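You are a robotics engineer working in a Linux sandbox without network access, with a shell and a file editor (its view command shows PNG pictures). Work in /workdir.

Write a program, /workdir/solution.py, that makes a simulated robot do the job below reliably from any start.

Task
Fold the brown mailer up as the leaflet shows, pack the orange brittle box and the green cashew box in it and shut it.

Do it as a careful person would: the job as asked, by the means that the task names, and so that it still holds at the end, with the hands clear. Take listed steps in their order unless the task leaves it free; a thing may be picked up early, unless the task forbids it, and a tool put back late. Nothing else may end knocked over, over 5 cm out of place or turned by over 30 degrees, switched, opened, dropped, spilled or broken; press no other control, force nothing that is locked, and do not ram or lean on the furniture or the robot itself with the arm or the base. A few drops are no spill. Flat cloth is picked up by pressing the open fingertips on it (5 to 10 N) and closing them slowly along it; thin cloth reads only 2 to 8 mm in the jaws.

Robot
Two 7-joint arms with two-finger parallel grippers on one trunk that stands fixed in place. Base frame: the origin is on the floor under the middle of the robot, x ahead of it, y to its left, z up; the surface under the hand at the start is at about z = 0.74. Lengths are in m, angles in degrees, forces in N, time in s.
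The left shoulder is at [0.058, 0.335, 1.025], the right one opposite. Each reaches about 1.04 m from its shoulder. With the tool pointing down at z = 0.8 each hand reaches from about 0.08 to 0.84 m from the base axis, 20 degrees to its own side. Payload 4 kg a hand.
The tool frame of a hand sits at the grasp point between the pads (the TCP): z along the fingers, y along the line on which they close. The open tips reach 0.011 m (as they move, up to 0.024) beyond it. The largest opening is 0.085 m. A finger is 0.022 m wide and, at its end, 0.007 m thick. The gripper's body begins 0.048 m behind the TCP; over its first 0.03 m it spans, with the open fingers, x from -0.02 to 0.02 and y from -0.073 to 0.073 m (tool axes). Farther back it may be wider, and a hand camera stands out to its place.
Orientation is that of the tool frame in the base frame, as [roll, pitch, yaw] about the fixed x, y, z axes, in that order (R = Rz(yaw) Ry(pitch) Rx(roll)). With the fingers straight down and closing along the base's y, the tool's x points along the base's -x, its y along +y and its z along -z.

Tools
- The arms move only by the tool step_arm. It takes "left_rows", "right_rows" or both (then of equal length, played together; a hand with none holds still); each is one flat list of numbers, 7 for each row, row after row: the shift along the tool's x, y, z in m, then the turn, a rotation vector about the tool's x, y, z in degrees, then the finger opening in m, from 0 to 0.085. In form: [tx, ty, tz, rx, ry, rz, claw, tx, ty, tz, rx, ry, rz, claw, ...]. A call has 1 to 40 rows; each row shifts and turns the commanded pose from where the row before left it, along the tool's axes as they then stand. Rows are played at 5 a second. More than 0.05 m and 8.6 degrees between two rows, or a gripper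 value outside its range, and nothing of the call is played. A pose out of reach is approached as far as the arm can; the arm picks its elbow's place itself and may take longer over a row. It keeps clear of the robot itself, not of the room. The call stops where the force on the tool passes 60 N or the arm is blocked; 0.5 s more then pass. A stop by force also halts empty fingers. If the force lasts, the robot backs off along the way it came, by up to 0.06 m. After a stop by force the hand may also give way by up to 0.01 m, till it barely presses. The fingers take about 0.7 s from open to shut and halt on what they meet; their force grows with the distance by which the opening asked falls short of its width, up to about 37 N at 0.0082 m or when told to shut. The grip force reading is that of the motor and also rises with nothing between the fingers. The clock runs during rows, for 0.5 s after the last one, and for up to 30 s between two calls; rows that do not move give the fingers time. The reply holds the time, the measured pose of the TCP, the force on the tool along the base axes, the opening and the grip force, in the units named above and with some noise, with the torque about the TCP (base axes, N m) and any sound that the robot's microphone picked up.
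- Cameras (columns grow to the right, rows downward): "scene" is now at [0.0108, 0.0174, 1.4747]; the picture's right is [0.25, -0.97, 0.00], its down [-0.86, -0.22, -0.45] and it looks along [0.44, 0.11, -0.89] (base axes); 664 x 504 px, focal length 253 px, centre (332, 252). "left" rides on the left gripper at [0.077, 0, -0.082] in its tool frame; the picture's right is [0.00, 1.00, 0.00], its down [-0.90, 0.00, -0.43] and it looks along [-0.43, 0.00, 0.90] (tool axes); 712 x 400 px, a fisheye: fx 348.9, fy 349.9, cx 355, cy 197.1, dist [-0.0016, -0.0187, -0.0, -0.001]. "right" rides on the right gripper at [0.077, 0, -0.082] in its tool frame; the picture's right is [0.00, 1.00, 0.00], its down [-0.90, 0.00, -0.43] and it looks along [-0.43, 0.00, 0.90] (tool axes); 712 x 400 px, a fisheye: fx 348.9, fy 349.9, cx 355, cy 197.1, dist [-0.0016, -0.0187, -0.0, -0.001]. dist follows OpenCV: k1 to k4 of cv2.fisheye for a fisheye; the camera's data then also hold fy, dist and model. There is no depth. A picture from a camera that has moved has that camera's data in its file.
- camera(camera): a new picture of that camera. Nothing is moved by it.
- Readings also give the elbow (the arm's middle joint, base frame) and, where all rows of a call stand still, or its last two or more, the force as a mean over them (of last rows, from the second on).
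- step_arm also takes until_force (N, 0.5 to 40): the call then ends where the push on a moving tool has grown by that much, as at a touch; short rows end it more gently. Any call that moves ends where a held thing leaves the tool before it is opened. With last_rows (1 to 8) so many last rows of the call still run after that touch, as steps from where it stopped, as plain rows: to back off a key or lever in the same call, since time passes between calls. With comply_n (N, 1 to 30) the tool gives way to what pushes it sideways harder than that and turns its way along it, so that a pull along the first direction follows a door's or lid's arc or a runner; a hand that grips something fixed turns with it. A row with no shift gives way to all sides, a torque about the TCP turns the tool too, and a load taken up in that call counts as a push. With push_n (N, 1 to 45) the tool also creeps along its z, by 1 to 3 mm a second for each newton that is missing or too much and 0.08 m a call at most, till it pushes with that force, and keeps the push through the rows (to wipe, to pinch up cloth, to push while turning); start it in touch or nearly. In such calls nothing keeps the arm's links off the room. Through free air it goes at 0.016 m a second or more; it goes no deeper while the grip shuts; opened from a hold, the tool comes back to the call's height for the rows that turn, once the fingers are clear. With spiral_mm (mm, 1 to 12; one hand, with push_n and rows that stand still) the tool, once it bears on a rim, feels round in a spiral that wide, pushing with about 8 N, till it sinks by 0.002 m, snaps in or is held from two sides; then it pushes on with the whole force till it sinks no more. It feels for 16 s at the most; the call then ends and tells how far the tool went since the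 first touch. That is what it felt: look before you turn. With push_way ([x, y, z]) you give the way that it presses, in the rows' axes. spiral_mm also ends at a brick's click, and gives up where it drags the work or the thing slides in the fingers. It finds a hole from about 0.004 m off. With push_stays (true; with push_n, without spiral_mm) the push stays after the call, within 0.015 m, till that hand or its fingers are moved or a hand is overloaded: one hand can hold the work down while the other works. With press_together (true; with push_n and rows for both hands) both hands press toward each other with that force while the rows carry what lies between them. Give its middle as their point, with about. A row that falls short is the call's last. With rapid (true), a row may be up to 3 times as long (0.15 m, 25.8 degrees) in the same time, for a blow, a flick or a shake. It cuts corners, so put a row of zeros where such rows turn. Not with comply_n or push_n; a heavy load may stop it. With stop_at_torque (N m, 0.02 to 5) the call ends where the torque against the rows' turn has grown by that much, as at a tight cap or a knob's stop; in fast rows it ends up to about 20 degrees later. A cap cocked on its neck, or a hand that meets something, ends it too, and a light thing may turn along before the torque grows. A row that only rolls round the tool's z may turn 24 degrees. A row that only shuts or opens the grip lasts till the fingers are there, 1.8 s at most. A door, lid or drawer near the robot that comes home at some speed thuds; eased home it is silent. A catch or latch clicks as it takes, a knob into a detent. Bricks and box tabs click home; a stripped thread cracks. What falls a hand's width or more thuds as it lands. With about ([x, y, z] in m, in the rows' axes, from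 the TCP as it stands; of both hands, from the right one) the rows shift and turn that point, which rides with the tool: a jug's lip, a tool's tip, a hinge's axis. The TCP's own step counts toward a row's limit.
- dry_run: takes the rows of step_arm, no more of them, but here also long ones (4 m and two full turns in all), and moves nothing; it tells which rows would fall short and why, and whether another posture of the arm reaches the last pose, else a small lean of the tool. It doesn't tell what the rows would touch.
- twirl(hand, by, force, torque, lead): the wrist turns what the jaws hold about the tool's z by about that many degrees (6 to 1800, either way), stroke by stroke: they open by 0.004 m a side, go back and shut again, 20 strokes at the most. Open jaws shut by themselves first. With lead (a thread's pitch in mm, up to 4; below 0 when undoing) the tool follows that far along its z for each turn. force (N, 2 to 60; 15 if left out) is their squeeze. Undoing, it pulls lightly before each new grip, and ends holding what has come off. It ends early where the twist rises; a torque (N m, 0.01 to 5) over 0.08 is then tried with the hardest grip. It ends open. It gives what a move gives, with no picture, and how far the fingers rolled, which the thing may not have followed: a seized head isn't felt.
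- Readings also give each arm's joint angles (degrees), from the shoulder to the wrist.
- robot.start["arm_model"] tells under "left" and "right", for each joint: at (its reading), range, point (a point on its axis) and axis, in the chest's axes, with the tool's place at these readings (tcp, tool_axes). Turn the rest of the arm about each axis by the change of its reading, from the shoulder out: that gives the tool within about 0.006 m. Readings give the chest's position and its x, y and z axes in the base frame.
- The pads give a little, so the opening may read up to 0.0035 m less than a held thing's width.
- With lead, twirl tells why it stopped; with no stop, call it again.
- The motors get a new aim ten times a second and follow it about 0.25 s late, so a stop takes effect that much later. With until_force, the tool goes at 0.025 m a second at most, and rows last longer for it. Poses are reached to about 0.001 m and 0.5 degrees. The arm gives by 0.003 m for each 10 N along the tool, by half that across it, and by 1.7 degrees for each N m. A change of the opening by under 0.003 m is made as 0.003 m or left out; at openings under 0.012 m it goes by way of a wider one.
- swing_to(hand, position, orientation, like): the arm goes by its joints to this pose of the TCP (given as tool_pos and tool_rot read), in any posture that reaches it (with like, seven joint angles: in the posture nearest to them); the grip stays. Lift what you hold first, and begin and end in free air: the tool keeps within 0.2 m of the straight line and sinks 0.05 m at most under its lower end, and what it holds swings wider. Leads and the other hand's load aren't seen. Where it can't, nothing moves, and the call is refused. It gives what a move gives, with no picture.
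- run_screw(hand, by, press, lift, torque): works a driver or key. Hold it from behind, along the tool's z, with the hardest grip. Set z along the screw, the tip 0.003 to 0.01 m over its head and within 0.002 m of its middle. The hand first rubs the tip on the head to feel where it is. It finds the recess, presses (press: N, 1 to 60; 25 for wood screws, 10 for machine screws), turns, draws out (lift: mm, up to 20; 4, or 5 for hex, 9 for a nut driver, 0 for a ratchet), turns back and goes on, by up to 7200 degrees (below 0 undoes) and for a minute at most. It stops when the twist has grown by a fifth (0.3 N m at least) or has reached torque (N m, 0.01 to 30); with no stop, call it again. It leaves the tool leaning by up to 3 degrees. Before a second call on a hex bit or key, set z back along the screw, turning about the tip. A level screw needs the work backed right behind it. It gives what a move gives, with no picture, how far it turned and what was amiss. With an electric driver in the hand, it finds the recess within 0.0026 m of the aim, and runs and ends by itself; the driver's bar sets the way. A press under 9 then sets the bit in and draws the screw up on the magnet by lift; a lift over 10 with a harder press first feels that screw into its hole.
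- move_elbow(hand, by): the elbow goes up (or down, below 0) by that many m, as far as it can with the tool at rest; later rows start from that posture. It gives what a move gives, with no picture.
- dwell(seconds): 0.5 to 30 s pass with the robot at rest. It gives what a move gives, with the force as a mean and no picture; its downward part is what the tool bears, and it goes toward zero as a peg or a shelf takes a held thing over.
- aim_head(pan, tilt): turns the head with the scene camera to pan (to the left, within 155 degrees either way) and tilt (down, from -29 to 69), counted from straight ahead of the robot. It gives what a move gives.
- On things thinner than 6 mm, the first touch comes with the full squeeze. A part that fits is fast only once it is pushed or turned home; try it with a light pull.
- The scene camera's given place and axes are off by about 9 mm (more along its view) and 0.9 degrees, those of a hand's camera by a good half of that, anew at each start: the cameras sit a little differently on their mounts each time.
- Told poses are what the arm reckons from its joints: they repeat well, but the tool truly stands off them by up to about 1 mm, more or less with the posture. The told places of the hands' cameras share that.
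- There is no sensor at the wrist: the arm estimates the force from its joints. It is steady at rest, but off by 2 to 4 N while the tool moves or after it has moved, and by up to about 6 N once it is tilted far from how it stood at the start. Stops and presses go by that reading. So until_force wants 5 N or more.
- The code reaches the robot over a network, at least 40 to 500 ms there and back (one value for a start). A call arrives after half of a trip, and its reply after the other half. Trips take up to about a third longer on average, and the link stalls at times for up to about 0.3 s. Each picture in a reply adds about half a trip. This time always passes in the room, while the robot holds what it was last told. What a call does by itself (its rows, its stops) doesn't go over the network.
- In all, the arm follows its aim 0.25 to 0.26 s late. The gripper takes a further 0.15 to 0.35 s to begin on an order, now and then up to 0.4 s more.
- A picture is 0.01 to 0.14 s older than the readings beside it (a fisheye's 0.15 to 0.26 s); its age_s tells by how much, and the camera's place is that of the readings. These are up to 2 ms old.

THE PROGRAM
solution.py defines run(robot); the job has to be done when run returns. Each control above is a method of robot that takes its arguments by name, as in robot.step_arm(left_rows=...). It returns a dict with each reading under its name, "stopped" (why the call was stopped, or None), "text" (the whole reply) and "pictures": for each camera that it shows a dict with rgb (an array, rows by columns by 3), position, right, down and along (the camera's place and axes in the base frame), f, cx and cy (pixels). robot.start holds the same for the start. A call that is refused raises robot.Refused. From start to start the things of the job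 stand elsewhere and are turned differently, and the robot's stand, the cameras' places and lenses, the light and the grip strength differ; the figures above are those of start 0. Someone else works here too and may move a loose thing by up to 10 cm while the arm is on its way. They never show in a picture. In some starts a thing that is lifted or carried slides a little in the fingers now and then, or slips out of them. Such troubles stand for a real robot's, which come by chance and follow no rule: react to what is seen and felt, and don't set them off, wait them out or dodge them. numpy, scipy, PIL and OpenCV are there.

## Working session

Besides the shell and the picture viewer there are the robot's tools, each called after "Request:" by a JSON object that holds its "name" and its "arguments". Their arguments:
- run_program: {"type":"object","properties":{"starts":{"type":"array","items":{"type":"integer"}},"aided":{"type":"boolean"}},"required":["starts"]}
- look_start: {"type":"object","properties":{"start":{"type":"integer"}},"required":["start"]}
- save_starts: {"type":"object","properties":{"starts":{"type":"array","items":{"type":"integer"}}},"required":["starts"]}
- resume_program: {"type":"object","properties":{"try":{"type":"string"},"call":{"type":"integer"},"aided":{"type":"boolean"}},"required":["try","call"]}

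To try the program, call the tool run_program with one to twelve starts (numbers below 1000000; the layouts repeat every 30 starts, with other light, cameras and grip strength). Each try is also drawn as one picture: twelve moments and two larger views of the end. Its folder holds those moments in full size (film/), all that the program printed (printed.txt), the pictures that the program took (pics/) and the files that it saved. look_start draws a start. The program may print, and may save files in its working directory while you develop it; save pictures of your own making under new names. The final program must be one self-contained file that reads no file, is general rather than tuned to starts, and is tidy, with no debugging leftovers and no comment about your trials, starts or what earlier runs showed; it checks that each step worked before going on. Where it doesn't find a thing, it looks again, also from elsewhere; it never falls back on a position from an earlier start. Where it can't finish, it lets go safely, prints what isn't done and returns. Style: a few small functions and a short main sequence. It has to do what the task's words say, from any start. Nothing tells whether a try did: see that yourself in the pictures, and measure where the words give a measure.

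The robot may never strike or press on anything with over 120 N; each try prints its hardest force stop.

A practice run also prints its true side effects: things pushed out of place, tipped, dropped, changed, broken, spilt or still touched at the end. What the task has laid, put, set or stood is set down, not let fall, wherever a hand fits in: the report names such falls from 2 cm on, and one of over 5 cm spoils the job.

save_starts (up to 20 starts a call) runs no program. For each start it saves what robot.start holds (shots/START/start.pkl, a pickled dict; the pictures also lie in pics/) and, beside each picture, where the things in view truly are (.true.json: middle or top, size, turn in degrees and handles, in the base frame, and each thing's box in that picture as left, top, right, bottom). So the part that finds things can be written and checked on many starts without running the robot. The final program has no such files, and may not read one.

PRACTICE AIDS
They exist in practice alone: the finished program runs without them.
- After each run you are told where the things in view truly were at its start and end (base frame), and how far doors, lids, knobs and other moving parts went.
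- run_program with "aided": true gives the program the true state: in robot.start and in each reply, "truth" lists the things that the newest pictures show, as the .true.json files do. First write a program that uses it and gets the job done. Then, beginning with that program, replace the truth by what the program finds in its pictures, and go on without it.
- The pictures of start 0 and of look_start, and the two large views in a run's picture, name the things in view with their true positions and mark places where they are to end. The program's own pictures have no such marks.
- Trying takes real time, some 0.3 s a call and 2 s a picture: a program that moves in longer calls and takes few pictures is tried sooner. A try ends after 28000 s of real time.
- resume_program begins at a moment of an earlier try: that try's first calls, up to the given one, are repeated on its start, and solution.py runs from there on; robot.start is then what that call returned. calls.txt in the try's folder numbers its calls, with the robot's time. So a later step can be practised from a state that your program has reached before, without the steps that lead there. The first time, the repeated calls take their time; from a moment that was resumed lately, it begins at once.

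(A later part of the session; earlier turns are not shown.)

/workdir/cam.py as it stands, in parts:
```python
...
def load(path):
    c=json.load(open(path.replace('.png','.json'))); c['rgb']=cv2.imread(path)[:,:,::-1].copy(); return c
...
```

```bash
cd /workdir && cat dbg.py steps.py e5.py e6.py mk.sh lg flt
```

```text
LOG = open('log.txt', 'w') if __import__('os').getcwd() != '/workdir' else None

np.set_printoptions(suppress=True)
SHORT = {'front wall':'F','back wall':'B','lid':'LID','left front ear':'lfe','right front ear':'rfe','left back ear':'lbe','right back ear':'rbe','left outer wall':'lo','left wall top':'lt','left inner wall':'li','right outer wall':'ro','right wall top':'rt','right inner wall':'ri','left lid wing':'lw','right lid wing':'rw','tuck flap':'T'}
QLOG = None; SEEN = {}
def truth_frame(r):
    t = [t for t in r['truth'] if t['name'] == 'brown mailer'][0]
    return Frame(t['centre'][0], t['centre'][1], t['yaw'])
def say(rig, tag=''):
    box = rig.box
    r = rig.last
    s = f"[{tag}]"
    for h in ('left', 'right'):
        s += f" {h[0].upper()}" + ','.join(f'{x:.0f}' for x in box.tip(*rig.measured(h), r[h+'_width'])) + (f" w{r[h+'_width']*1000:.0f}" if r[h+'_width']>0.001 else '') + " f" + ','.join(f'{x:.0f}' for x in box.R.T @ r[h+'_force'])
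    if r['stopped']: s += ' STOP ' + str(r['stopped'])[11:270]
    for k in r:
        if not k.startswith(('left_','right_','chest','head','stop','t','pictures')) and 'allow a turn' not in k and k not in ('taken','arm_model') and not k.startswith('hardest') or 'the ' in k and 'allow a turn' not in k: s += f' <{k}: {r[k]}>'
    for h in ('left', 'right'):
        e = np.linalg.norm(rig.aim[h][0] - rig.measured(h)[0])
        if e > 0.025: s += f" !!{h} off {e*1000:.0f} q{r[h+'_joint angles']}"
    if r['left_elbow'][1] > 0.38: s += f" ELB{r['left_elbow'][1]:.2f}"
    if QLOG: s += ' q' + ','.join(f'{x:.0f}' for x in r[QLOG+'_joint angles']) + ' e' + ','.join(f'{x:.2f}' for x in r[QLOG+'_elbow'])
    extra = [l for l in r['text'].split('\n') if ':' not in l or l.split(':')[0] not in r]
    s += ' '.join(l[:200] for l in extra if l != 'taken' and not l.startswith('stopped') and 'leant' not in l) + ' |'
    for t in r.get('truth') or []:
        n = t['name'][13:]
        if t['name'] == 'brown mailer': s += " M" + ','.join(f'{x:.0f}' for x in 1000*box.R.T@(np.array(t['centre'])-box.o)) + f" y{t['yaw']-box.yaw:.0f}" + (f" tilt{t['tilt']}" if t['tilt'] else '')
    now = {SHORT.get(t['name'][13:], t['name'][13:]): t['now'] for t in r.get('truth') or [] if 'now' in t}
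    for k in sorted(now):
        if abs(now[k] - SEEN.get(k, 0)) >= 1.5: s += f' {k}={now[k]:.0f}'; SEEN[k] = now[k]
    print(s, file=LOG, flush=True)
    if r['stopped'] and ('passed its limit' in r['stopped'] or 'blocked' in r['stopped']): raise SystemExit
def snap(rig, *cams):
    for c in cams:
        r = rig.robot.camera(camera=c)
        note('  all:', ' '.join(f"{SHORT.get(t['name'][13:])}={t['now']:.0f}" for t in r.get('truth') or [] if 'now' in t))
def start_no():
    return int(__import__('os').getcwd().split('start')[-1])
def angles(rig):
    return {SHORT.get(t['name'][13:]): t['now'] for t in rig.last.get('truth') or [] if 'now' in t}
def note(*a):
    print(*a, file=LOG, flush=True)
FLAT = {'front wall':(0,-93.3),'back wall':(0,93),'lid':(0,184.3),'left outer wall':(-134.8,0),'right outer wall':(134.8,0),'left inner wall':(-204.3,0),'right inner wall':(204.3,0)}
def true_frame(r):
    """Pose of the mailer from the truth, with the yaw refined by the hinge pivots."""
    T = r['truth']; m = [t for t in T if t['name'] == 'brown mailer'][0]
    c = np.array(m['centre'][:2]); y0 = m['yaw']; a = []
    for t in T:
        n = t['name'][13:]
        if n in FLAT:
            d = np.array(t['centre'][:2]) - c; e = rot('z', y0)[:2, :2] @ FLAT[n]
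            x = (e[0]*d[1]-e[1]*d[0]) / (np.linalg.norm(e)*np.linalg.norm(d))
            if abs(x) < 0.03 and np.linalg.norm(d) > 0.05: a.append((np.degrees(x), d @ d))
    a = np.array(a + [(0, 0.02)])
    return Frame(*c, y0 + np.clip(np.average(a[:, 0], weights=a[:, 1]), -0.5, 0.5))

def drag(rig, L, R, x, y):
    """Slide the blank under two fingertips until it lies square at (x, y)."""
    for _ in range(6):
        box = locate(rig)
        turn = (-90 - box.yaw + 180) % 360 - 180
        if abs(turn) < 2 and np.linalg.norm(box.o[:2] - [x, y]) < 0.008:
            return
        part = min(1, 50 / max(abs(turn), 1))
        mid = Frame(0, 0, box.yaw + part * turn / 2)
        pair = max(([(135, 0), (-135, 0)], [(0, 185), (0, -85)]), key=lambda p: abs((mid.R @ [*np.subtract(*p), 0])[1]))
        pair = sorted(pair, key=lambda p: (mid.R @ [*p, 0])[1])
        hub = np.array([0, 0.065, 0])
        start, end = box.o + box.R @ hub, np.array([x + hub[1], y, TABLE])
        def poses(t, z):
            f = Frame(0, 0, box.yaw + t * part * turn)
            f.o = start + (end - start) * (t if part == 1 else min(1, 2 * t)) - f.R @ hub
            return [(f.point([*p, z]) + [0, 0, reach(0)], DOWN, 0) for p in pair]
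        rig.box = Frame(x, y, -90)
        r, l = poses(0, 20)
        rig.play(right=R.route(r, 120), left=L.route(l, 120))
        way = [poses(0, -2)] + [poses(t, -2) for t in np.linspace(0, 1, 7)] + [poses(1, 60)]
        rig.play(right=[p[0] for p in way[:-1]], left=[p[1] for p in way[:-1]], step=0.015); say(rig, 'dragged')
        rig.play(right=[way[-1][0]], left=[way[-1][1]])


def hold(H, tip, depth=14, height=120, **how):
    H.go(H.at([*tip, 25], **how), height)
    H.move(H.at([*tip, 8 - depth if how.get('lean') else 2 - depth], **how))


def upper(spot):
    return spot[0] - 2.7 * spot[1], -spot[1]


def raise_wall(rig, A, H, e):
    """A lifts the ear of the back (e = 1) or front (e = -1) wall and then the wall by that ear; H holds the base."""
    hold(H, (20, 32 * e), 22, cam=270, to=-15 if e > 0 else 5, lean=42); say(rig, 'hold')
    cam = 180 - 90 * e
    def at(u, z, lean=8, w=50): return A.at([u, 92 * e, z], cam, 0, lean, w, e)
    A.go(at(169, 15))
    A.move(at(169, -1), at(152, -1), step=0.004); say(rig, 'edge')
    A.move(*[at(92 + 60 * cs(a)[0], 60 * cs(a)[1] - 0.5) for a in (5, 10, 20, 30, 40, 50, 58)]); say(rig, 'ear58')
    A.move(at(150, 50), at(175, 42, 20), at(175, 10, 45), at(128, 10, 45)); say(rig, 'under')
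    def grip(a, w=0, out=0):
        tip = rot('x', e * a) @ [119 + out, 30 * e, 19 + out] + [0, 61.5 * e, 1.4]
        return A.at(tip, cam, 0, 45, w, spin=e * a)
    A.move(grip(0, 24), grip(0, 12), grip(0), grip(0), grip(0)); say(rig, 'pinch')
    top = 62 if e > 0 else 50
    A.move(*map(grip, np.linspace(0, top, 8))); say(rig, f'wall')
    A.move(*map(grip, np.linspace(top, top / 2, 4)), grip(top / 2, 30), grip(top / 2, 30), grip(top / 2, 30, 35)); say(rig, 'let go')
    def press(a): return A.touch(upper(folded(150, e * 78, (EAR, a), (WALL[e], 23))), cam, 0, 20)
    A.move(A.at([150, e * 75, 75], cam, 0, 20), press(40), press(15), press(-7)); say(rig, 'flat')
    A.move(press(50)); say(rig, 'up')


def crease_back(rig, A, H):
    hold(H, (55, -92), 22, 80, cam=270, to=-45, lean=45); say(rig, 'hold')
    def at(a, u=130):
        spot = folded(np.interp(a, [82, 92], [u, 10]), np.interp(a, [82, 92], [200, 112]), (WALL[1], a))
        return A.touch(spot, 90, np.interp(a, [50, 82, 92], [0, 20, 70]), np.interp(a, [82, 92, 120], [50, 30, 15]), np.interp(a, [20, 80], [14, 0]))
    A.go(at(20, 185), 130); A.move(at(20)); say(rig, 'behind')
    for a0, a in ((20, 60), (60, 82), (82, 92), (92, 110), (110, 125), (125, 139)):
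        A.move(*map(at, np.linspace(a0, a, 7))); say(rig, f'B{a}')
    rig.last = rig.robot.dwell(seconds=10); say(rig, 'held')
    A.move(*map(at, (120, 100, 92)), A.at([10, 140, 60], 90, 70, 30)); say(rig, 'off')
    A.move(A.at([220, 130, 80], 90, 40, 30)); say(rig, 'out')


def crease_front(rig, A, H):
    hold(H, (15, 11), 18, 120, cam=270, to=0, lean=28); say(rig, 'hold')
    def at(a):
        c, s = cs(a)
        r = np.interp(a, [80, 110], [63, 48])
        return A.at([30, -61.5 - r * c - 12.5, 1.4 + r * s - np.interp(a, [20, 80, 110], [12, 17, 0])], 270, 0, np.interp(a, [20, 90], [0, 25]))
    A.go(A.at([30, -145, 8]), 120); say(rig, 'behind')
    for a0, a in ((17, 90), (90, 105), (105, 120), (120, 141)):
        A.move(*map(at, np.linspace(a0, a, 8))); say(rig, f'F{a}')
    rig.last = rig.robot.dwell(seconds=10); say(rig, 'held')
    A.move(at(100), at(60)); say(rig, 'off')
    park(rig, A, H)


def fold_ear(rig, A, e, wall=77):
    def at(a, d=47):
        spot = folded(100 + d, e * 77, (EAR, a), (WALL[e], wall))
        if e > 0:
            return A.touch(spot, 270, np.interp(a, [0, 45, 145], [45, 15, -15]), np.interp(a, [90, 145], [43, 35]))
        return A.touch(spot, 270, np.interp(a, [0, 45, 145], [-30, 0, 25]), 28)
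    A.go(at(-15, 70 + 20 * e), 110); A.move(at(-15)); say(rig, 'behind')
    for a0, a in ((-15, 45), (45, 100), (100, 150)):
        A.move(*map(at, np.linspace(a0, a, 7))); say(rig, f'ear{e}_{a}')
    rig.last = rig.robot.dwell(seconds=10)
    A.move(*map(at, (130, 110, 90, 70)), at(60, 60)); say(rig, 'off')


def fold_ears(rig, A, H):
    hold(H, (20, 0), 15, 120, cam=270, to=0, lean=15); say(rig, 'hold')
    for e in (1, -1):
        fold_ear(rig, A, e)
    park(rig, A, H)


def park(rig, *hands):
    rig.play(**{h.name: h.route(h.at([170, -50, 140], 270, 0, 10), 110) for h in hands}, step=0.045, turn=8.5); say(rig, 'parked')


def lift_side(rig, A, H):
    hold(H, (25, 0), 20, 120, cam=270, to=0, lean=15); say(rig, 'hold')
    def outer(u, z): return A.at([u, 0, z], 270, 0, 8, 50, -1)
    A.go(outer(245, 15))
    A.move(outer(245, -1), outer(230, -1), step=0.004); say(rig, 'edge')
    def arc(a):
        r = np.interp(a, [25, 45], [66, 63])
        return outer(164 + r * cs(a)[0], r * cs(a)[1] - 0.5)
    for part in ((5, 10, 20), (25, 30), (40,), (50, 55)):
        A.move(*map(arc, part)); say(rig, f'side{part[-1]}')
    A.move(outer(225, 55), outer(270, 55), A.at([255, 0, 40], 270, 0, 30), A.at([255, 0, 8], 270, 0, 30)); say(rig, 'behind')
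    for part in ((0, 10, 20), (30, 40, 50), (60, 70, 80, 90)):
        A.move(*[side_pose(A, a, 25) for a in part]); say(rig, f'up{part[-1]}')
    A.move(*[side_pose(A, a, 25) for a in (70, 50, 35)]); say(rig, 'back')


def side_pose(A, a, b, w=0):
    top = min(b - 10, 90)
    p, n = folded(218, 0, (INNER, b - top), (TOP, top), (OUTER, a))
    lean = np.interp(a, [30, 85], [30, 0])
    out = np.array([cs(lean)[0], 0, -cs(lean)[1]])
    return A.at(p + 4.5 * (n * abs(n @ out) + out), 270, 0, lean, w, 1)


def hold_ears(rig, H):
    H.go(H.at([100, 0, 80], w=30), 110)
    H.move(H.at([100, 0, 21], w=30), *[H.at([100, 0, 21])] * 4); say(rig, 'ears pinched')
    H.move(H.at([100, 0, 10]), step=0.004); say(rig, 'ears down')
    H.move(H.at([100, 0, -4]), step=0.004); say(rig, 'ears down')


def roll_side(rig, A):
    A.move(*[side_pose(A, a, 30) for a in (50, 60, 70, 80, 90)]); say(rig, 'up')
    A.move(*[side_pose(A, 90, 30, w) for w in (15, 30, 45, 60, 75, 75, 75)]); say(rig, 'fork')
    for b0, b in ((30, 60), (60, 90), (90, 120), (120, 150)):
        A.move(*[side_pose(A, 90, x, 75) for x in np.linspace(b0, b, 5)]); say(rig, f'over{b}')
    for w in (40, 20, 0):
        A.move(*[A.at([100, 0, 24], 270, 0, 0, w)] * 4, step=0.01); say(rig, f'pinch{w}')
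    A.move(*[A.at([100, 0, 24], 270, 0, 0, 40)] * 4); say(rig, 'open')

def locate(rig):
    if not any(t['name'] == 'brown mailer' for t in rig.last['truth']): note('no truth')
    rig.box = true_frame(rig.last)
    return rig.box

def run(robot):
    rig = Rig(robot); L, R = Hand(rig, 'left'), Hand(rig, 'right')
    drag(rig, L, R, 0.485, -0.22)
    raise_wall(rig, R, L, 1)
    if angles(rig)['B'] < 15: return
    locate(rig); crease_back(rig, R, L)
    locate(rig); raise_wall(rig, R, L, -1)
    if angles(rig)['F'] < 12: return
    locate(rig); crease_front(rig, R, L)
    locate(rig); fold_ears(rig, R, L)
    global QLOG; QLOG = 'left'
    locate(rig); fold_ears(rig, L, R)
    QLOG = None
    locate(rig); fold_side(rig, R, L)

def locate(rig):
    if not any(t['name'] == 'brown mailer' for t in rig.last['truth']): note('no truth')
    rig.box = true_frame(rig.last)
    return rig.box

def run(robot):
    rig = Rig(robot); L, R = Hand(rig, 'left'), Hand(rig, 'right')
    locate(rig); lift_side(rig, R, L)
    L.move(L.at([25, 0, 60], 270, 0, 15)); locate(rig)
    hold_ears(rig, L); roll_side(rig, R)
    L.move(*[L.at([100, 0, 4], w=30)] * 4); say(rig, 'free')
    park(rig, L, R); snap(rig, 'scene')
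#!/bin/bash
cat lib.py dbg.py steps.py $1 > solution.py; python3 -c "import solution"
#!/bin/bash
cut -c1-${2:-260} $(ls -d /workdir/runs/* | tail -${1:-1} | head -1)/log.txt
#!/bin/bash
sed -E -e 's/ (base|table)\/(pad|fol)[PN] [-0-9.]*//g' | cut -c1-200
```

```bash
cd /workdir && ls runs runs/034* runs/034*/film runs/034*/pics && ./lg 1 240 && cat runs/034*/printed.txt | head -50
```

```text
runs:
003_start0
004_start4
005_start2
006_start2
007_start2
008_start2
009_start2
010_start2
011_start2
012_start2
013_start2
014_start2
015_start2
016_start2
017_start2
018_start2
019_start2
019_start32
019_start62
020_start2
021_start2
022_start2
023_start2
024_start2
025_start2
026_start2
027_start2
028_start2
029_start2
030_start2
031_start2
032_start2
033_start2
034_start2

runs/034_start2:
calls.txt
film
film.png
log.txt
pics
printed.txt
solution.py

runs/034_start2/film:
00_234s.png
01_234s.png
02_247s.png
03_247s.png
04_263s.png
05_263s.png
06_278s.png
07_278s.png
08_285s.png
09_285s.png
10_285s.png
11_285s.png

runs/034_start2/pics:
147_scene.json
147_scene.png
[hold] L-23,0,3 f-5,-2,24 R170,-52,140 f-0,0,-1 | M1,-0,1 y0 B=71 F=75 lbe=87 lfe=90 rbe=88 rfe=89
[edge] L-23,0,3 f-6,-1,25 R210,1,4 w51 f6,0,3 | M1,-0,1 y0
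[side20] L-23,1,3 f-5,-1,24 R206,1,25 w51 f6,2,0 | M1,-0,1 y0 ri=9 rt=9
[side30] L-23,1,3 f-5,-1,24 R201,1,36 w51 f7,2,0 | M1,-0,1 y0 ri=15 rt=15
[side40] L-23,1,3 f-5,-1,24 R194,1,46 w51 f8,1,4 | M1,-0,1 y0 ri=25 rt=17
[side55] L-23,1,3 f-5,-1,24 R180,0,58 w51 f6,2,6 | M1,-0,1 y0 ri=45 rt=14
[behind] L-23,1,3 f-5,-1,25 R255,-0,7 f-1,-0,-2 | M2,-0,1 y0 ri=18 rt=2
[up20] L-23,1,3 f-5,-1,24 R208,-0,52 f0,0,-1 | M1,-0,1 y0 ri=32 ro=15 rt=10
[up50] L-23,1,3 f-5,-2,25 R168,-1,96 f-0,2,-2 | M1,1,1 y0 ro=42
[up90] L-23,1,3 f-5,-2,24 R93,-1,113 f1,-1,0 | M1,1,1 y0 ro=81
[back] L-23,1,3 f-5,-2,25 R192,-0,76 f-2,1,-1 | M1,1,1 y0 ri=19 ro=38 rt=4
[ears pinched] L-100,-0,21 w3 f-0,1,2 R190,0,75 f-2,1,-1 | M-1,0,1 y0 lfe=91
[ears down] L-98,0,20 w3 f-1,-1,14 R190,-0,75 f-2,1,-1 | M-1,0,1 y0 F=76 lbe=89 lfe=93
[ears down] L-89,-0,17 w4 f5,-1,29 R190,-0,75 f-2,1,-1 | M-1,0,3 y0 tilt1 B=74 F=79 lbe=97 lfe=102
[up] L-88,-0,16 w4 f7,-0,27 R88,-1,111 f-0,-1,-1 | M-1,0,4 y0 tilt1 lfe=104 lo=2 ri=26 ro=88 rt=7
[fork] L-88,0,16 w4 f7,-0,28 R126,-1,111 w76 f-0,1,1 | M-1,0,3 y0 tilt1 lbe=99
[over60] L-89,0,15 w4 f7,-1,27 R104,-1,93 w76 f1,0,1 | M-2,0,2 y-1 rbe=95 rfe=99 ri=42 ro=92 rt=16
[over90] L-89,0,15 w4 f6,-1,27 R94,-1,67 w76 f-1,-0,2 | M-2,-1,2 y-1 rbe=99 rfe=105 ri=73 rt=21
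[over120] L-89,0,15 w4 f6,-1,27 R98,-0,44 w76 f-1,-0,2 | M-2,-1,2 y-1 rbe=92 rfe=92 ri=106 rt=20
[over150] L-89,0,15 w4 f9,-0,25 R104,1,36 w78 f-12,-1,15 | M-2,0,1 y-1 rbe=89 rfe=90 ri=113 ro=90 rt=22
[pinch40] L-88,-0,15 w4 f10,1,24 R88,0,34 w44 f-17,-3,20 | M-2,0,1 y-1 B=76 F=81 lfe=106 rt=28
[pinch20] L-87,-0,14 w4 f12,2,23 R87,1,32 w32 f-20,-3,16 | M-2,0,1 y-1 lbe=100 ri=115 rt=30
[pinch0] L-86,-1,13 w4 f14,2,20 R88,1,31 w30 f-19,-2,14 | M-2,0,1 y-1 rt=34
[open] L-86,-1,13 w4 f16,3,20 R93,1,31 w41 f-10,-2,16 | M-2,0,1 y-1 B=78 F=83 lfe=107 ri=111 rt=36
[free] L-100,-1,4 w30 f1,1,2 R99,0,23 w40 f-2,2,1 | M14,-1,1 y-1 F=81 lbe=84 lfe=83 lo=-0 rt=33
[parked] L-170,-50,139 f1,2,2 R170,-51,139 w25 f-2,1,-1 | M86,-103,106 y10 tilt63 F=79 ri=119 rt=29
  all: rfe=90 rt=30 ri=119 ro=90 rbe=90 F=79 li=1 rw=1 lt=1 B=78 lo=1 lfe=83
```

```bash
cd /workdir && cat geo.py chk.py c.py && python3 - <<'E'
import json
d=json.load(open('shots/0/pics/000_scene.true.json')) if __import__('os').path.exists('shots/0/pics/000_scene.true.json') else None
import glob
f=glob.glob('shots/0/**/*scene*.true.json',recursive=True)[0]
d=json.load(open(f))
for t in d['things']: print({k:v for k,v in t.items() if k!='box'})
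E
```

```text
"""Point-cloud model of the hand (tool frame, mm) and of the mailer's panels."""
import numpy as np, cv2
from functools import lru_cache
from scipy.spatial import cKDTree
from lib import rot, reach
def prism(poly,x0,x1,s=2.5):
    poly=np.array(poly,float); pts=[]
    for a,b in zip(poly,np.roll(poly,-1,0)):
        n=max(1,int(np.linalg.norm(b-a)/s)); pts+=[a+(b-a)*i/n for i in range(n)]
    pts=np.array(pts); xs=np.linspace(x0,x1,max(2,int((x1-x0)/s)+1))
    out=[np.c_[np.full(len(pts),x),pts] for x in xs]
    g=np.array([(y,z) for y in np.arange(poly[:,0].min(),poly[:,0].max(),s*1.5) for z in np.arange(poly[:,1].min(),poly[:,1].max(),s*1.5) if cv2.pointPolygonTest(poly.astype(np.float32),(float(y),float(z)),False)>0]).reshape(-1,2)
    out+=[np.c_[np.full(len(g),x),g] for x in (x0,x1)]
    return np.vstack(out)
def hull(cs):
    pts=np.array([(y+r*np.cos(a),z+r*np.sin(a)) for y,z,r in cs for a in np.arange(0,6.28,0.5)],np.float32)
    return cv2.convexHull(pts)[:,0]
def cyl(r,z0,z1,s=5,ry=None):
    a=np.linspace(0,2*np.pi,int(2*np.pi*r/s),endpoint=False); ry=ry or r
    P=[np.c_[r*np.cos(a),ry*np.sin(a),np.full(len(a),z)] for z in np.linspace(z0,z1,int(abs(z1-z0)/s)+1)]
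    P+=[np.c_[f*r*np.cos(a),f*ry*np.sin(a),np.full(len(a),z1)] for f in (0.85,0.7,0.5,0.3)]
    return np.vstack(P)
NAMES=['padP','padN','folP','folN','link','body','cam','wrist']
@lru_cache(200)
def hand(wmm):
    h=wmm/2; t=reach(wmm/1000)*1000; parts=[]
    ang=np.arctan2(h-5.7,t+33)-np.arctan2(37,44); 
    de=(30.6+31.5*np.cos(-ang)+4.1*np.sin(-ang), -83.5+31.5*np.sin(-ang)-4.1*np.cos(-ang))
    for i,sg in enumerate((1,-1)):
        m=np.array([1,sg,1])
        parts.append((i,prism([(h,t),(h+7,t),(h+7,t-37.5),(h,t-37.5)],-11,11,1.5)*m))
        parts.append((2+i,prism([(h+7,t-3),(h+11.5,t-5),(h+13.5,t-33),(h+7,t-37)],-9,9)*m))
        parts.append((2+i,prism(hull([(h+7.5,t-42,6),(h+25.5,t-47,6),(h+11,t-35,3)]),-13.5,13.5)*m))
        parts.append((4,prism(hull([(h+7.5,t-42,6),(13.2,-77.5,6)]),-18.5,18.5,4)*m))
        parts.append((4,prism(hull([(h+25.5,t-47,6),(*de,8)]),-13.5,13.5,4)*m))
        parts.append((4,prism(hull([(30.6,-83.5,7),(*de,6.5)]),-13.5,13.5,4)*m))
    parts.append((5,cyl(37.5,-142,-92,ry=40))); parts.append((5,prism([(-42,-92),(-36,-66),(-18,-48),(18,-48),(36,-66),(42,-92)],-18,18,4)))
    parts.append((5,prism([(-20,-72),(20,-72),(20,-112),(-20,-112)],-56,-30,4)))
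    c=prism([(-15,0),(15,0),(15,-28),(-15,-28)],-14,14,4)@rot('y',-25.5).T+[77,0,-82]
    parts.append((6,c)); parts.append((6,prism([(-46,-143),(46,-143),(46,-170),(-46,-170)],40,75,5)))
    parts.append((7,cyl(45,-350,-142,8)))
    return np.vstack([p for _,p in parts]), np.concatenate([np.full(len(p),i) for i,p in parts])

T=1.35
def mir(p): return [(-x,y) for x,y in p]
EAR=[(100,63),(158,63),(160,65),(160,106),(135,120),(100,123)]
WING=[(91.8,128),(100,128.5),(114,135),(126,146),(138,162),(147,179),(147,220),(91.8,238)]
PANELS={'base':(None,None,None,[(-103.3,-61.5),(103.3,-61.5),(103.3,61.5),(-103.3,61.5)]),
 'F':('base',(0,-61.5),(-1,0),[(-101,-61.5),(101,-61.5),(101,-124),(-101,-124)]),
 'B':('base',(0,61.5),(1,0),[(-101,61.5),(101,61.5),(101,124.5),(-101,124.5)]),
 'LID':('B',(0,124.5),(1,0),[(-92,124.5),(92,124.5),(92,244),(-92,244)]),
 'T':('LID',(0,244),(1,0),[(-88,244),(88,244),(88,288),(83,299),(72,303.5),(-72,303.5),(-83,299),(-88,288)])}
for n,s in (('r',1),('l',-1)):
    f=(lambda p:p) if s>0 else mir
    PANELS[n+'be']=('B',(s*100,0),(0,-s),f(EAR)); PANELS[n+'fe']=('F',(s*100,0),(0,-s),f([(x,-y) for x,y in EAR]))
    PANELS[n+'w']=('LID',(s*91.8,0),(0,-s),f(WING))
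    PANELS[n+'o']=('base',(s*103.3,0),(0,-s),f([(103.3,-62),(166.2,-62.5),(166.2,62.5),(103.3,62)]))
    PANELS[n+'t']=(n+'o',(s*166.2,0),(0,-s),f([(166.2,-60),(173.1,-60),(173.1,60),(166.2,60)]))
    PANELS[n+'i']=(n+'t',(s*173.1,0),(0,-s),f([(173.1,-59),(235.5,-56),(235.5,56),(173.1,59)]))
from scipy.spatial.transform import Rotation as Rot
def frames(ang):
    F={'base':(np.eye(3),np.array([0,0,T]))}
    for n,(par,pt,ax,_) in PANELS.items():
        if par is None: continue
        Q=Rot.from_rotvec(np.array([*ax,0])*ang.get(n,0),degrees=True).as_matrix(); p=np.array([*pt,0.])
        R,t=F[par]; F[n]=(R@Q,R@(p-Q@p)+t)
    return F
def panel_dist(P,ang):
    out={}
    for n,(R,t) in frames(ang).items():
        L=(P-t)@R; poly=np.array(PANELS[n][3],float)
        if cv2.contourArea(poly.astype(np.float32),True)<0: poly=poly[::-1]
        e=np.roll(poly,-1,0)-poly; N=np.c_[e[:,1],-e[:,0]]; N/=np.linalg.norm(N,axis=1)[:,None]
        d2=(L[:,:2]@N.T-(poly*N).sum(1)).max(1); dz=np.abs(L[:,2])-T
        out[n]=np.where((d2>0)&(dz>0),np.hypot(d2,dz),np.maximum(d2,dz))
    return out
def cloud(pose,box):
    p,R,w=pose; H,ids=hand(round(w*1000)); return H@(box.R.T@R).T+1000*box.R.T@(p-box.o),ids
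def report(box,left=None,right=None,ang={},near=6):
    s=''; C={}
    for h,pose in (('L',left),('R',right)):
        if pose is None: continue
        P,ids=C[h]=cloud(pose,box); d=panel_dist(P,ang); d['table']=P[:,2]; s+=f' {h}:'
        for n,v in d.items():
            for grp in (ids<2,ids>=2):
                i=np.flatnonzero(grp)[v[grp].argmin()]
                if v[i]<near: s+=f' {n}/{NAMES[ids[i]]} {v[i]:.1f}'
    if len(C)==2:
        d,j=cKDTree(C['L'][0]).query(C['R'][0]); i=d.argmin()
        s+=f" | hands {d[i]:.0f} (L {NAMES[C['L'][1][j[i]]]}, R {NAMES[C['R'][1][i]]})"
    return s
def draw(box,left=None,right=None,ang={},sc=0.9):
    ims=[]
    for ax in ((0,2),(1,2),(0,1)):
        im=np.full((int(420*sc),int(520*sc),3),255,np.uint8); off=np.array([260,40 if ax[1]==2 else 180])
        px=lambda P: np.c_[(P[:,ax[0]]+off[0])*sc,(420-P[:,ax[1]]-off[1])*sc].astype(np.int32)
        for pose,col in ((left,(255,120,0)),(right,(0,0,255))):
            if pose is None: continue
            q=px(cloud(pose,box)[0]); q=q[(q[:,0]>=0)&(q[:,1]>=0)&(q[:,0]<im.shape[1])&(q[:,1]<im.shape[0])]; im[q[:,1],q[:,0]]=col
        for n,(R,t) in frames(ang).items():
            cv2.polylines(im,[px(np.c_[PANELS[n][3],np.zeros(len(PANELS[n][3]))]@R.T+t)],True,(0,110,0),1)
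        ims.append(im)
    return np.hstack(ims)
"""Dry check: run step functions against a fake rig and print clearances (whole paths for go())."""
import sys, types, numpy as np, geo, solution as S
from scipy.spatial.transform import Rotation as Rot
S.note=lambda *a:0; S.angles=lambda r:{}
def worst(rig,h,poses,near=4):
    out={}; at=rig.aim[h]; other=rig.aim['left' if h=='right' else 'right']
    tree=geo.cKDTree(geo.cloud(other,rig.box)[0][::3])
    for k,to in enumerate(poses):
        rv=Rot.from_matrix(at[1].T@to[1]).as_rotvec(); n=int(max(np.linalg.norm(to[0]-at[0])/0.012,np.linalg.norm(rv)/0.1))+1
        for t in np.arange(1,n+1)/n:
            P,ids=geo.cloud((at[0]+t*(to[0]-at[0]),at[1]@Rot.from_rotvec(t*rv).as_matrix(),round(at[2]+t*(to[2]-at[2]),2)),rig.box); P,ids=P[::3],ids[::3]
            d=geo.panel_dist(P,rig.ang); d['HAND']=tree.query(P,distance_upper_bound=30)[0]-8; d['table']=np.where(ids<4,9,P[:,2])
            for name,v in d.items():
                i=v.argmin()
                if name=='base' and ids[i]<4: continue
                if v[i]<min(near,out.get(name,(99,))[0]): out[name]=(v[i],geo.NAMES[ids[i]],k)
        at=to
    return ' '.join(f'{n}/{p}@{k}:{v:.0f}' for n,(v,p,k) in out.items())
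class Fake(S.Rig):
    def __init__(s):
        s.box=S.Frame(0.485,-0.22,-90); s.ang={}; s.last={'stopped':None}
        s.aim={'left':s.box.pose([-220,-40,200],S.DOWN),'right':s.box.pose([220,-40,200],S.DOWN)}
        s.robot=types.SimpleNamespace(dwell=lambda **k:{'time':0},camera=lambda **k:0)
    def play(s,left=None,right=None,**k):
        for h,p in (('left',left),('right',right)):
            if p:
                if k.get('step')==0.045:
                    w=worst(s,h,p)
                    if w: print('   PATH',h,w)
                d=min(np.linalg.norm(q[0]-0.313*q[1][:,2]-[0.058,0.335 if h=='left' else -0.335,1.025]) for q in p)
                if d<0.285: print(f'   WRIST {h} {d:.3f}')
                s.aim[h]=p[-1]
def make(table,near=6,draw=(),ang={},show='LR'):
    rig=Fake(); ims=[]; rig.ang.update(ang)
    def say(rig,tag=''):
        rig.ang.update(table.get(tag,{})); print(tag,geo.report(rig.box,rig.aim['left'],rig.aim['right'],rig.ang,near))
        if tag in draw:
            import cv2; ims.append(geo.draw(rig.box,rig.aim['left'],rig.aim['right'],rig.ang)); cv2.imwrite('m.png',np.vstack(ims))
    S.say=say
    return rig,S.Hand(rig,'left'),S.Hand(rig,'right')
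def _hold(H,tip,depth=0,height=120,**how): H.go(H.at([*tip,25],**how),height); H.move(H.at([*tip,6],**how))
S.hold=_hold
from chk import *
t={}
for a in (45,100,150): t[f'ear1_{a}']=dict(rbe=a); t[f'ear-1_{a}']=dict(rfe=a,rbe=88)
t['off']=dict(rbe=88); t['parked']=dict(rfe=88)
rig,L,R=make(t,ang=dict(B=77,F=77))
S.fold_ears(rig,R,L); print('left')
S.say=lambda *a:0; rig.ang.update(lbe=0,lfe=0); S.fold_ears(rig,L,R)
t={'side10':dict(ro=10),'side30':dict(ro=30),'side60':dict(ro=60),'behind':dict(ro=28),'up':dict(ro=90),'pinch20':dict(rt=90,ri=90)}
for b in (30,60,90,120,150): t[f'over{b}']=dict(rt=b/2,ri=b/2)
rig,L,R=make(t,ang=dict(B=77,F=77,lbe=88,lfe=88,rbe=90,rfe=90))
S.fold_side(rig,R,L)
{'name': 'brown mailer', 'centre': [0.364, -0.151, 0.741], 'size': [0.206, 0.123, 0.003], 'yaw': -96.0, 'tilt': 0, 'foot_top_z': [0.74, 0.743]}
{'name': 'orange brittle box', 'centre': [0.382, 0.297, 0.749], 'size': [0.095, 0.045, 0.018], 'yaw': -34.0, 'tilt': 0, 'foot_top_z': [0.74, 0.758]}
{'name': 'brown mailer inside', 'top': [0.368, -0.152, 0.743], 'size': [0.162, 0.096], 'yaw': -96.0}
{'name': 'green cashew box', 'centre': [0.429, 0.153, 0.75], 'size': [0.08, 0.05, 0.02], 'yaw': -27.0, 'tilt': 0, 'foot_top_z': [0.74, 0.76]}
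{'name': 'leaflet', 'centre': [0.674, 0.261, 0.873], 'size': [0.42, 0.193, 0.265], 'yaw': -92.0, 'tilt': 0, 'foot_top_z': [0.74, 1.005]}
{'name': 'brown mailer back wall', 'centre': [0.456, -0.161, 0.741], 'moves': 'turns', 'axis': [-0.1, -0.99, 0.0], 'pivot': [0.425, -0.158, 0.741], 'now': -0.0, 'shut_open': [90.0, 0.0]}
{'name': 'brown mailer left inner wall', 'centre': [0.384, 0.052, 0.741], 'handles': [[0.387, 0.075, 0.741]], 'moves': 'turns', 'axis': [0.99, -0.1, 0.0], 'pivot': [0.381, 0.021, 0.741], 'now': 0.0, 'shut_open': [90.0, 0.0]}
{'name': 'brown mailer lid', 'centre': [0.547, -0.17, 0.741], 'moves': 'turns', 'axis': [-0.1, -0.99, 0.0], 'pivot': [0.488, -0.164, 0.741], 'now': -0.0, 'shut_open': [90.0, 0.0]}
{'name': 'brown mailer left back ear', 'centre': [0.468, -0.034, 0.741], 'handles': [[0.466, -0.012, 0.741]], 'moves': 'turns', 'axis': [0.99, -0.1, 0.0], 'pivot': [0.467, -0.062, 0.741], 'now': 0.0, 'shut_open': [90.0, 0.0]}
{'name': 'brown mailer left outer wall', 'centre': [0.377, -0.017, 0.741], 'moves': 'turns', 'axis': [0.99, -0.1, 0.0], 'pivot': [0.374, -0.049, 0.741], 'now': 0.0, 'shut_open': [90.0, 0.0]}
{'name': 'brown mailer right back ear', 'centre': [0.442, -0.288, 0.741], 'handles': [[0.436, -0.309, 0.741]], 'moves': 'turns', 'axis': [-0.99, 0.1, 0.0], 'pivot': [0.447, -0.26, 0.741], 'now': 0.0, 'shut_open': [90.0, 0.0]}
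{'name': 'brown mailer left lid wing', 'centre': [0.56, -0.056, 0.741], 'handles': [[0.575, -0.034, 0.741]], 'moves': 'turns', 'axis': [0.99, -0.1, 0.0], 'pivot': [0.555, -0.079, 0.741], 'now': 0.0, 'shut_open': [90.0, 0.0]}
{'name': 'brown mailer left wall top', 'centre': [0.381, 0.017, 0.741], 'moves': 'turns', 'axis': [0.99, -0.1, 0.0], 'pivot': [0.381, 0.014, 0.741], 'now': 0.0, 'shut_open': [90.0, 0.0]}
{'name': 'brown mailer front wall', 'centre': [0.271, -0.142, 0.741], 'moves': 'turns', 'axis': [0.1, 0.99, 0.0], 'pivot': [0.302, -0.145, 0.741], 'now': 0.0, 'shut_open': [90.0, 0.0]}
{'name': 'brown mailer right outer wall', 'centre': [0.35, -0.286, 0.741], 'moves': 'turns', 'axis': [-0.99, 0.1, 0.0], 'pivot': [0.353, -0.254, 0.741], 'now': 0.0, 'shut_open': [90.0, 0.0]}
{'name': 'brown mailer right lid wing', 'centre': [0.536, -0.285, 0.741], 'handles': [[0.547, -0.309, 0.741]], 'moves': 'turns', 'axis': [-0.99, 0.1, 0.0], 'pivot': [0.536, -0.262, 0.741], 'now': 0.0, 'shut_open': [90.0, 0.0]}
```

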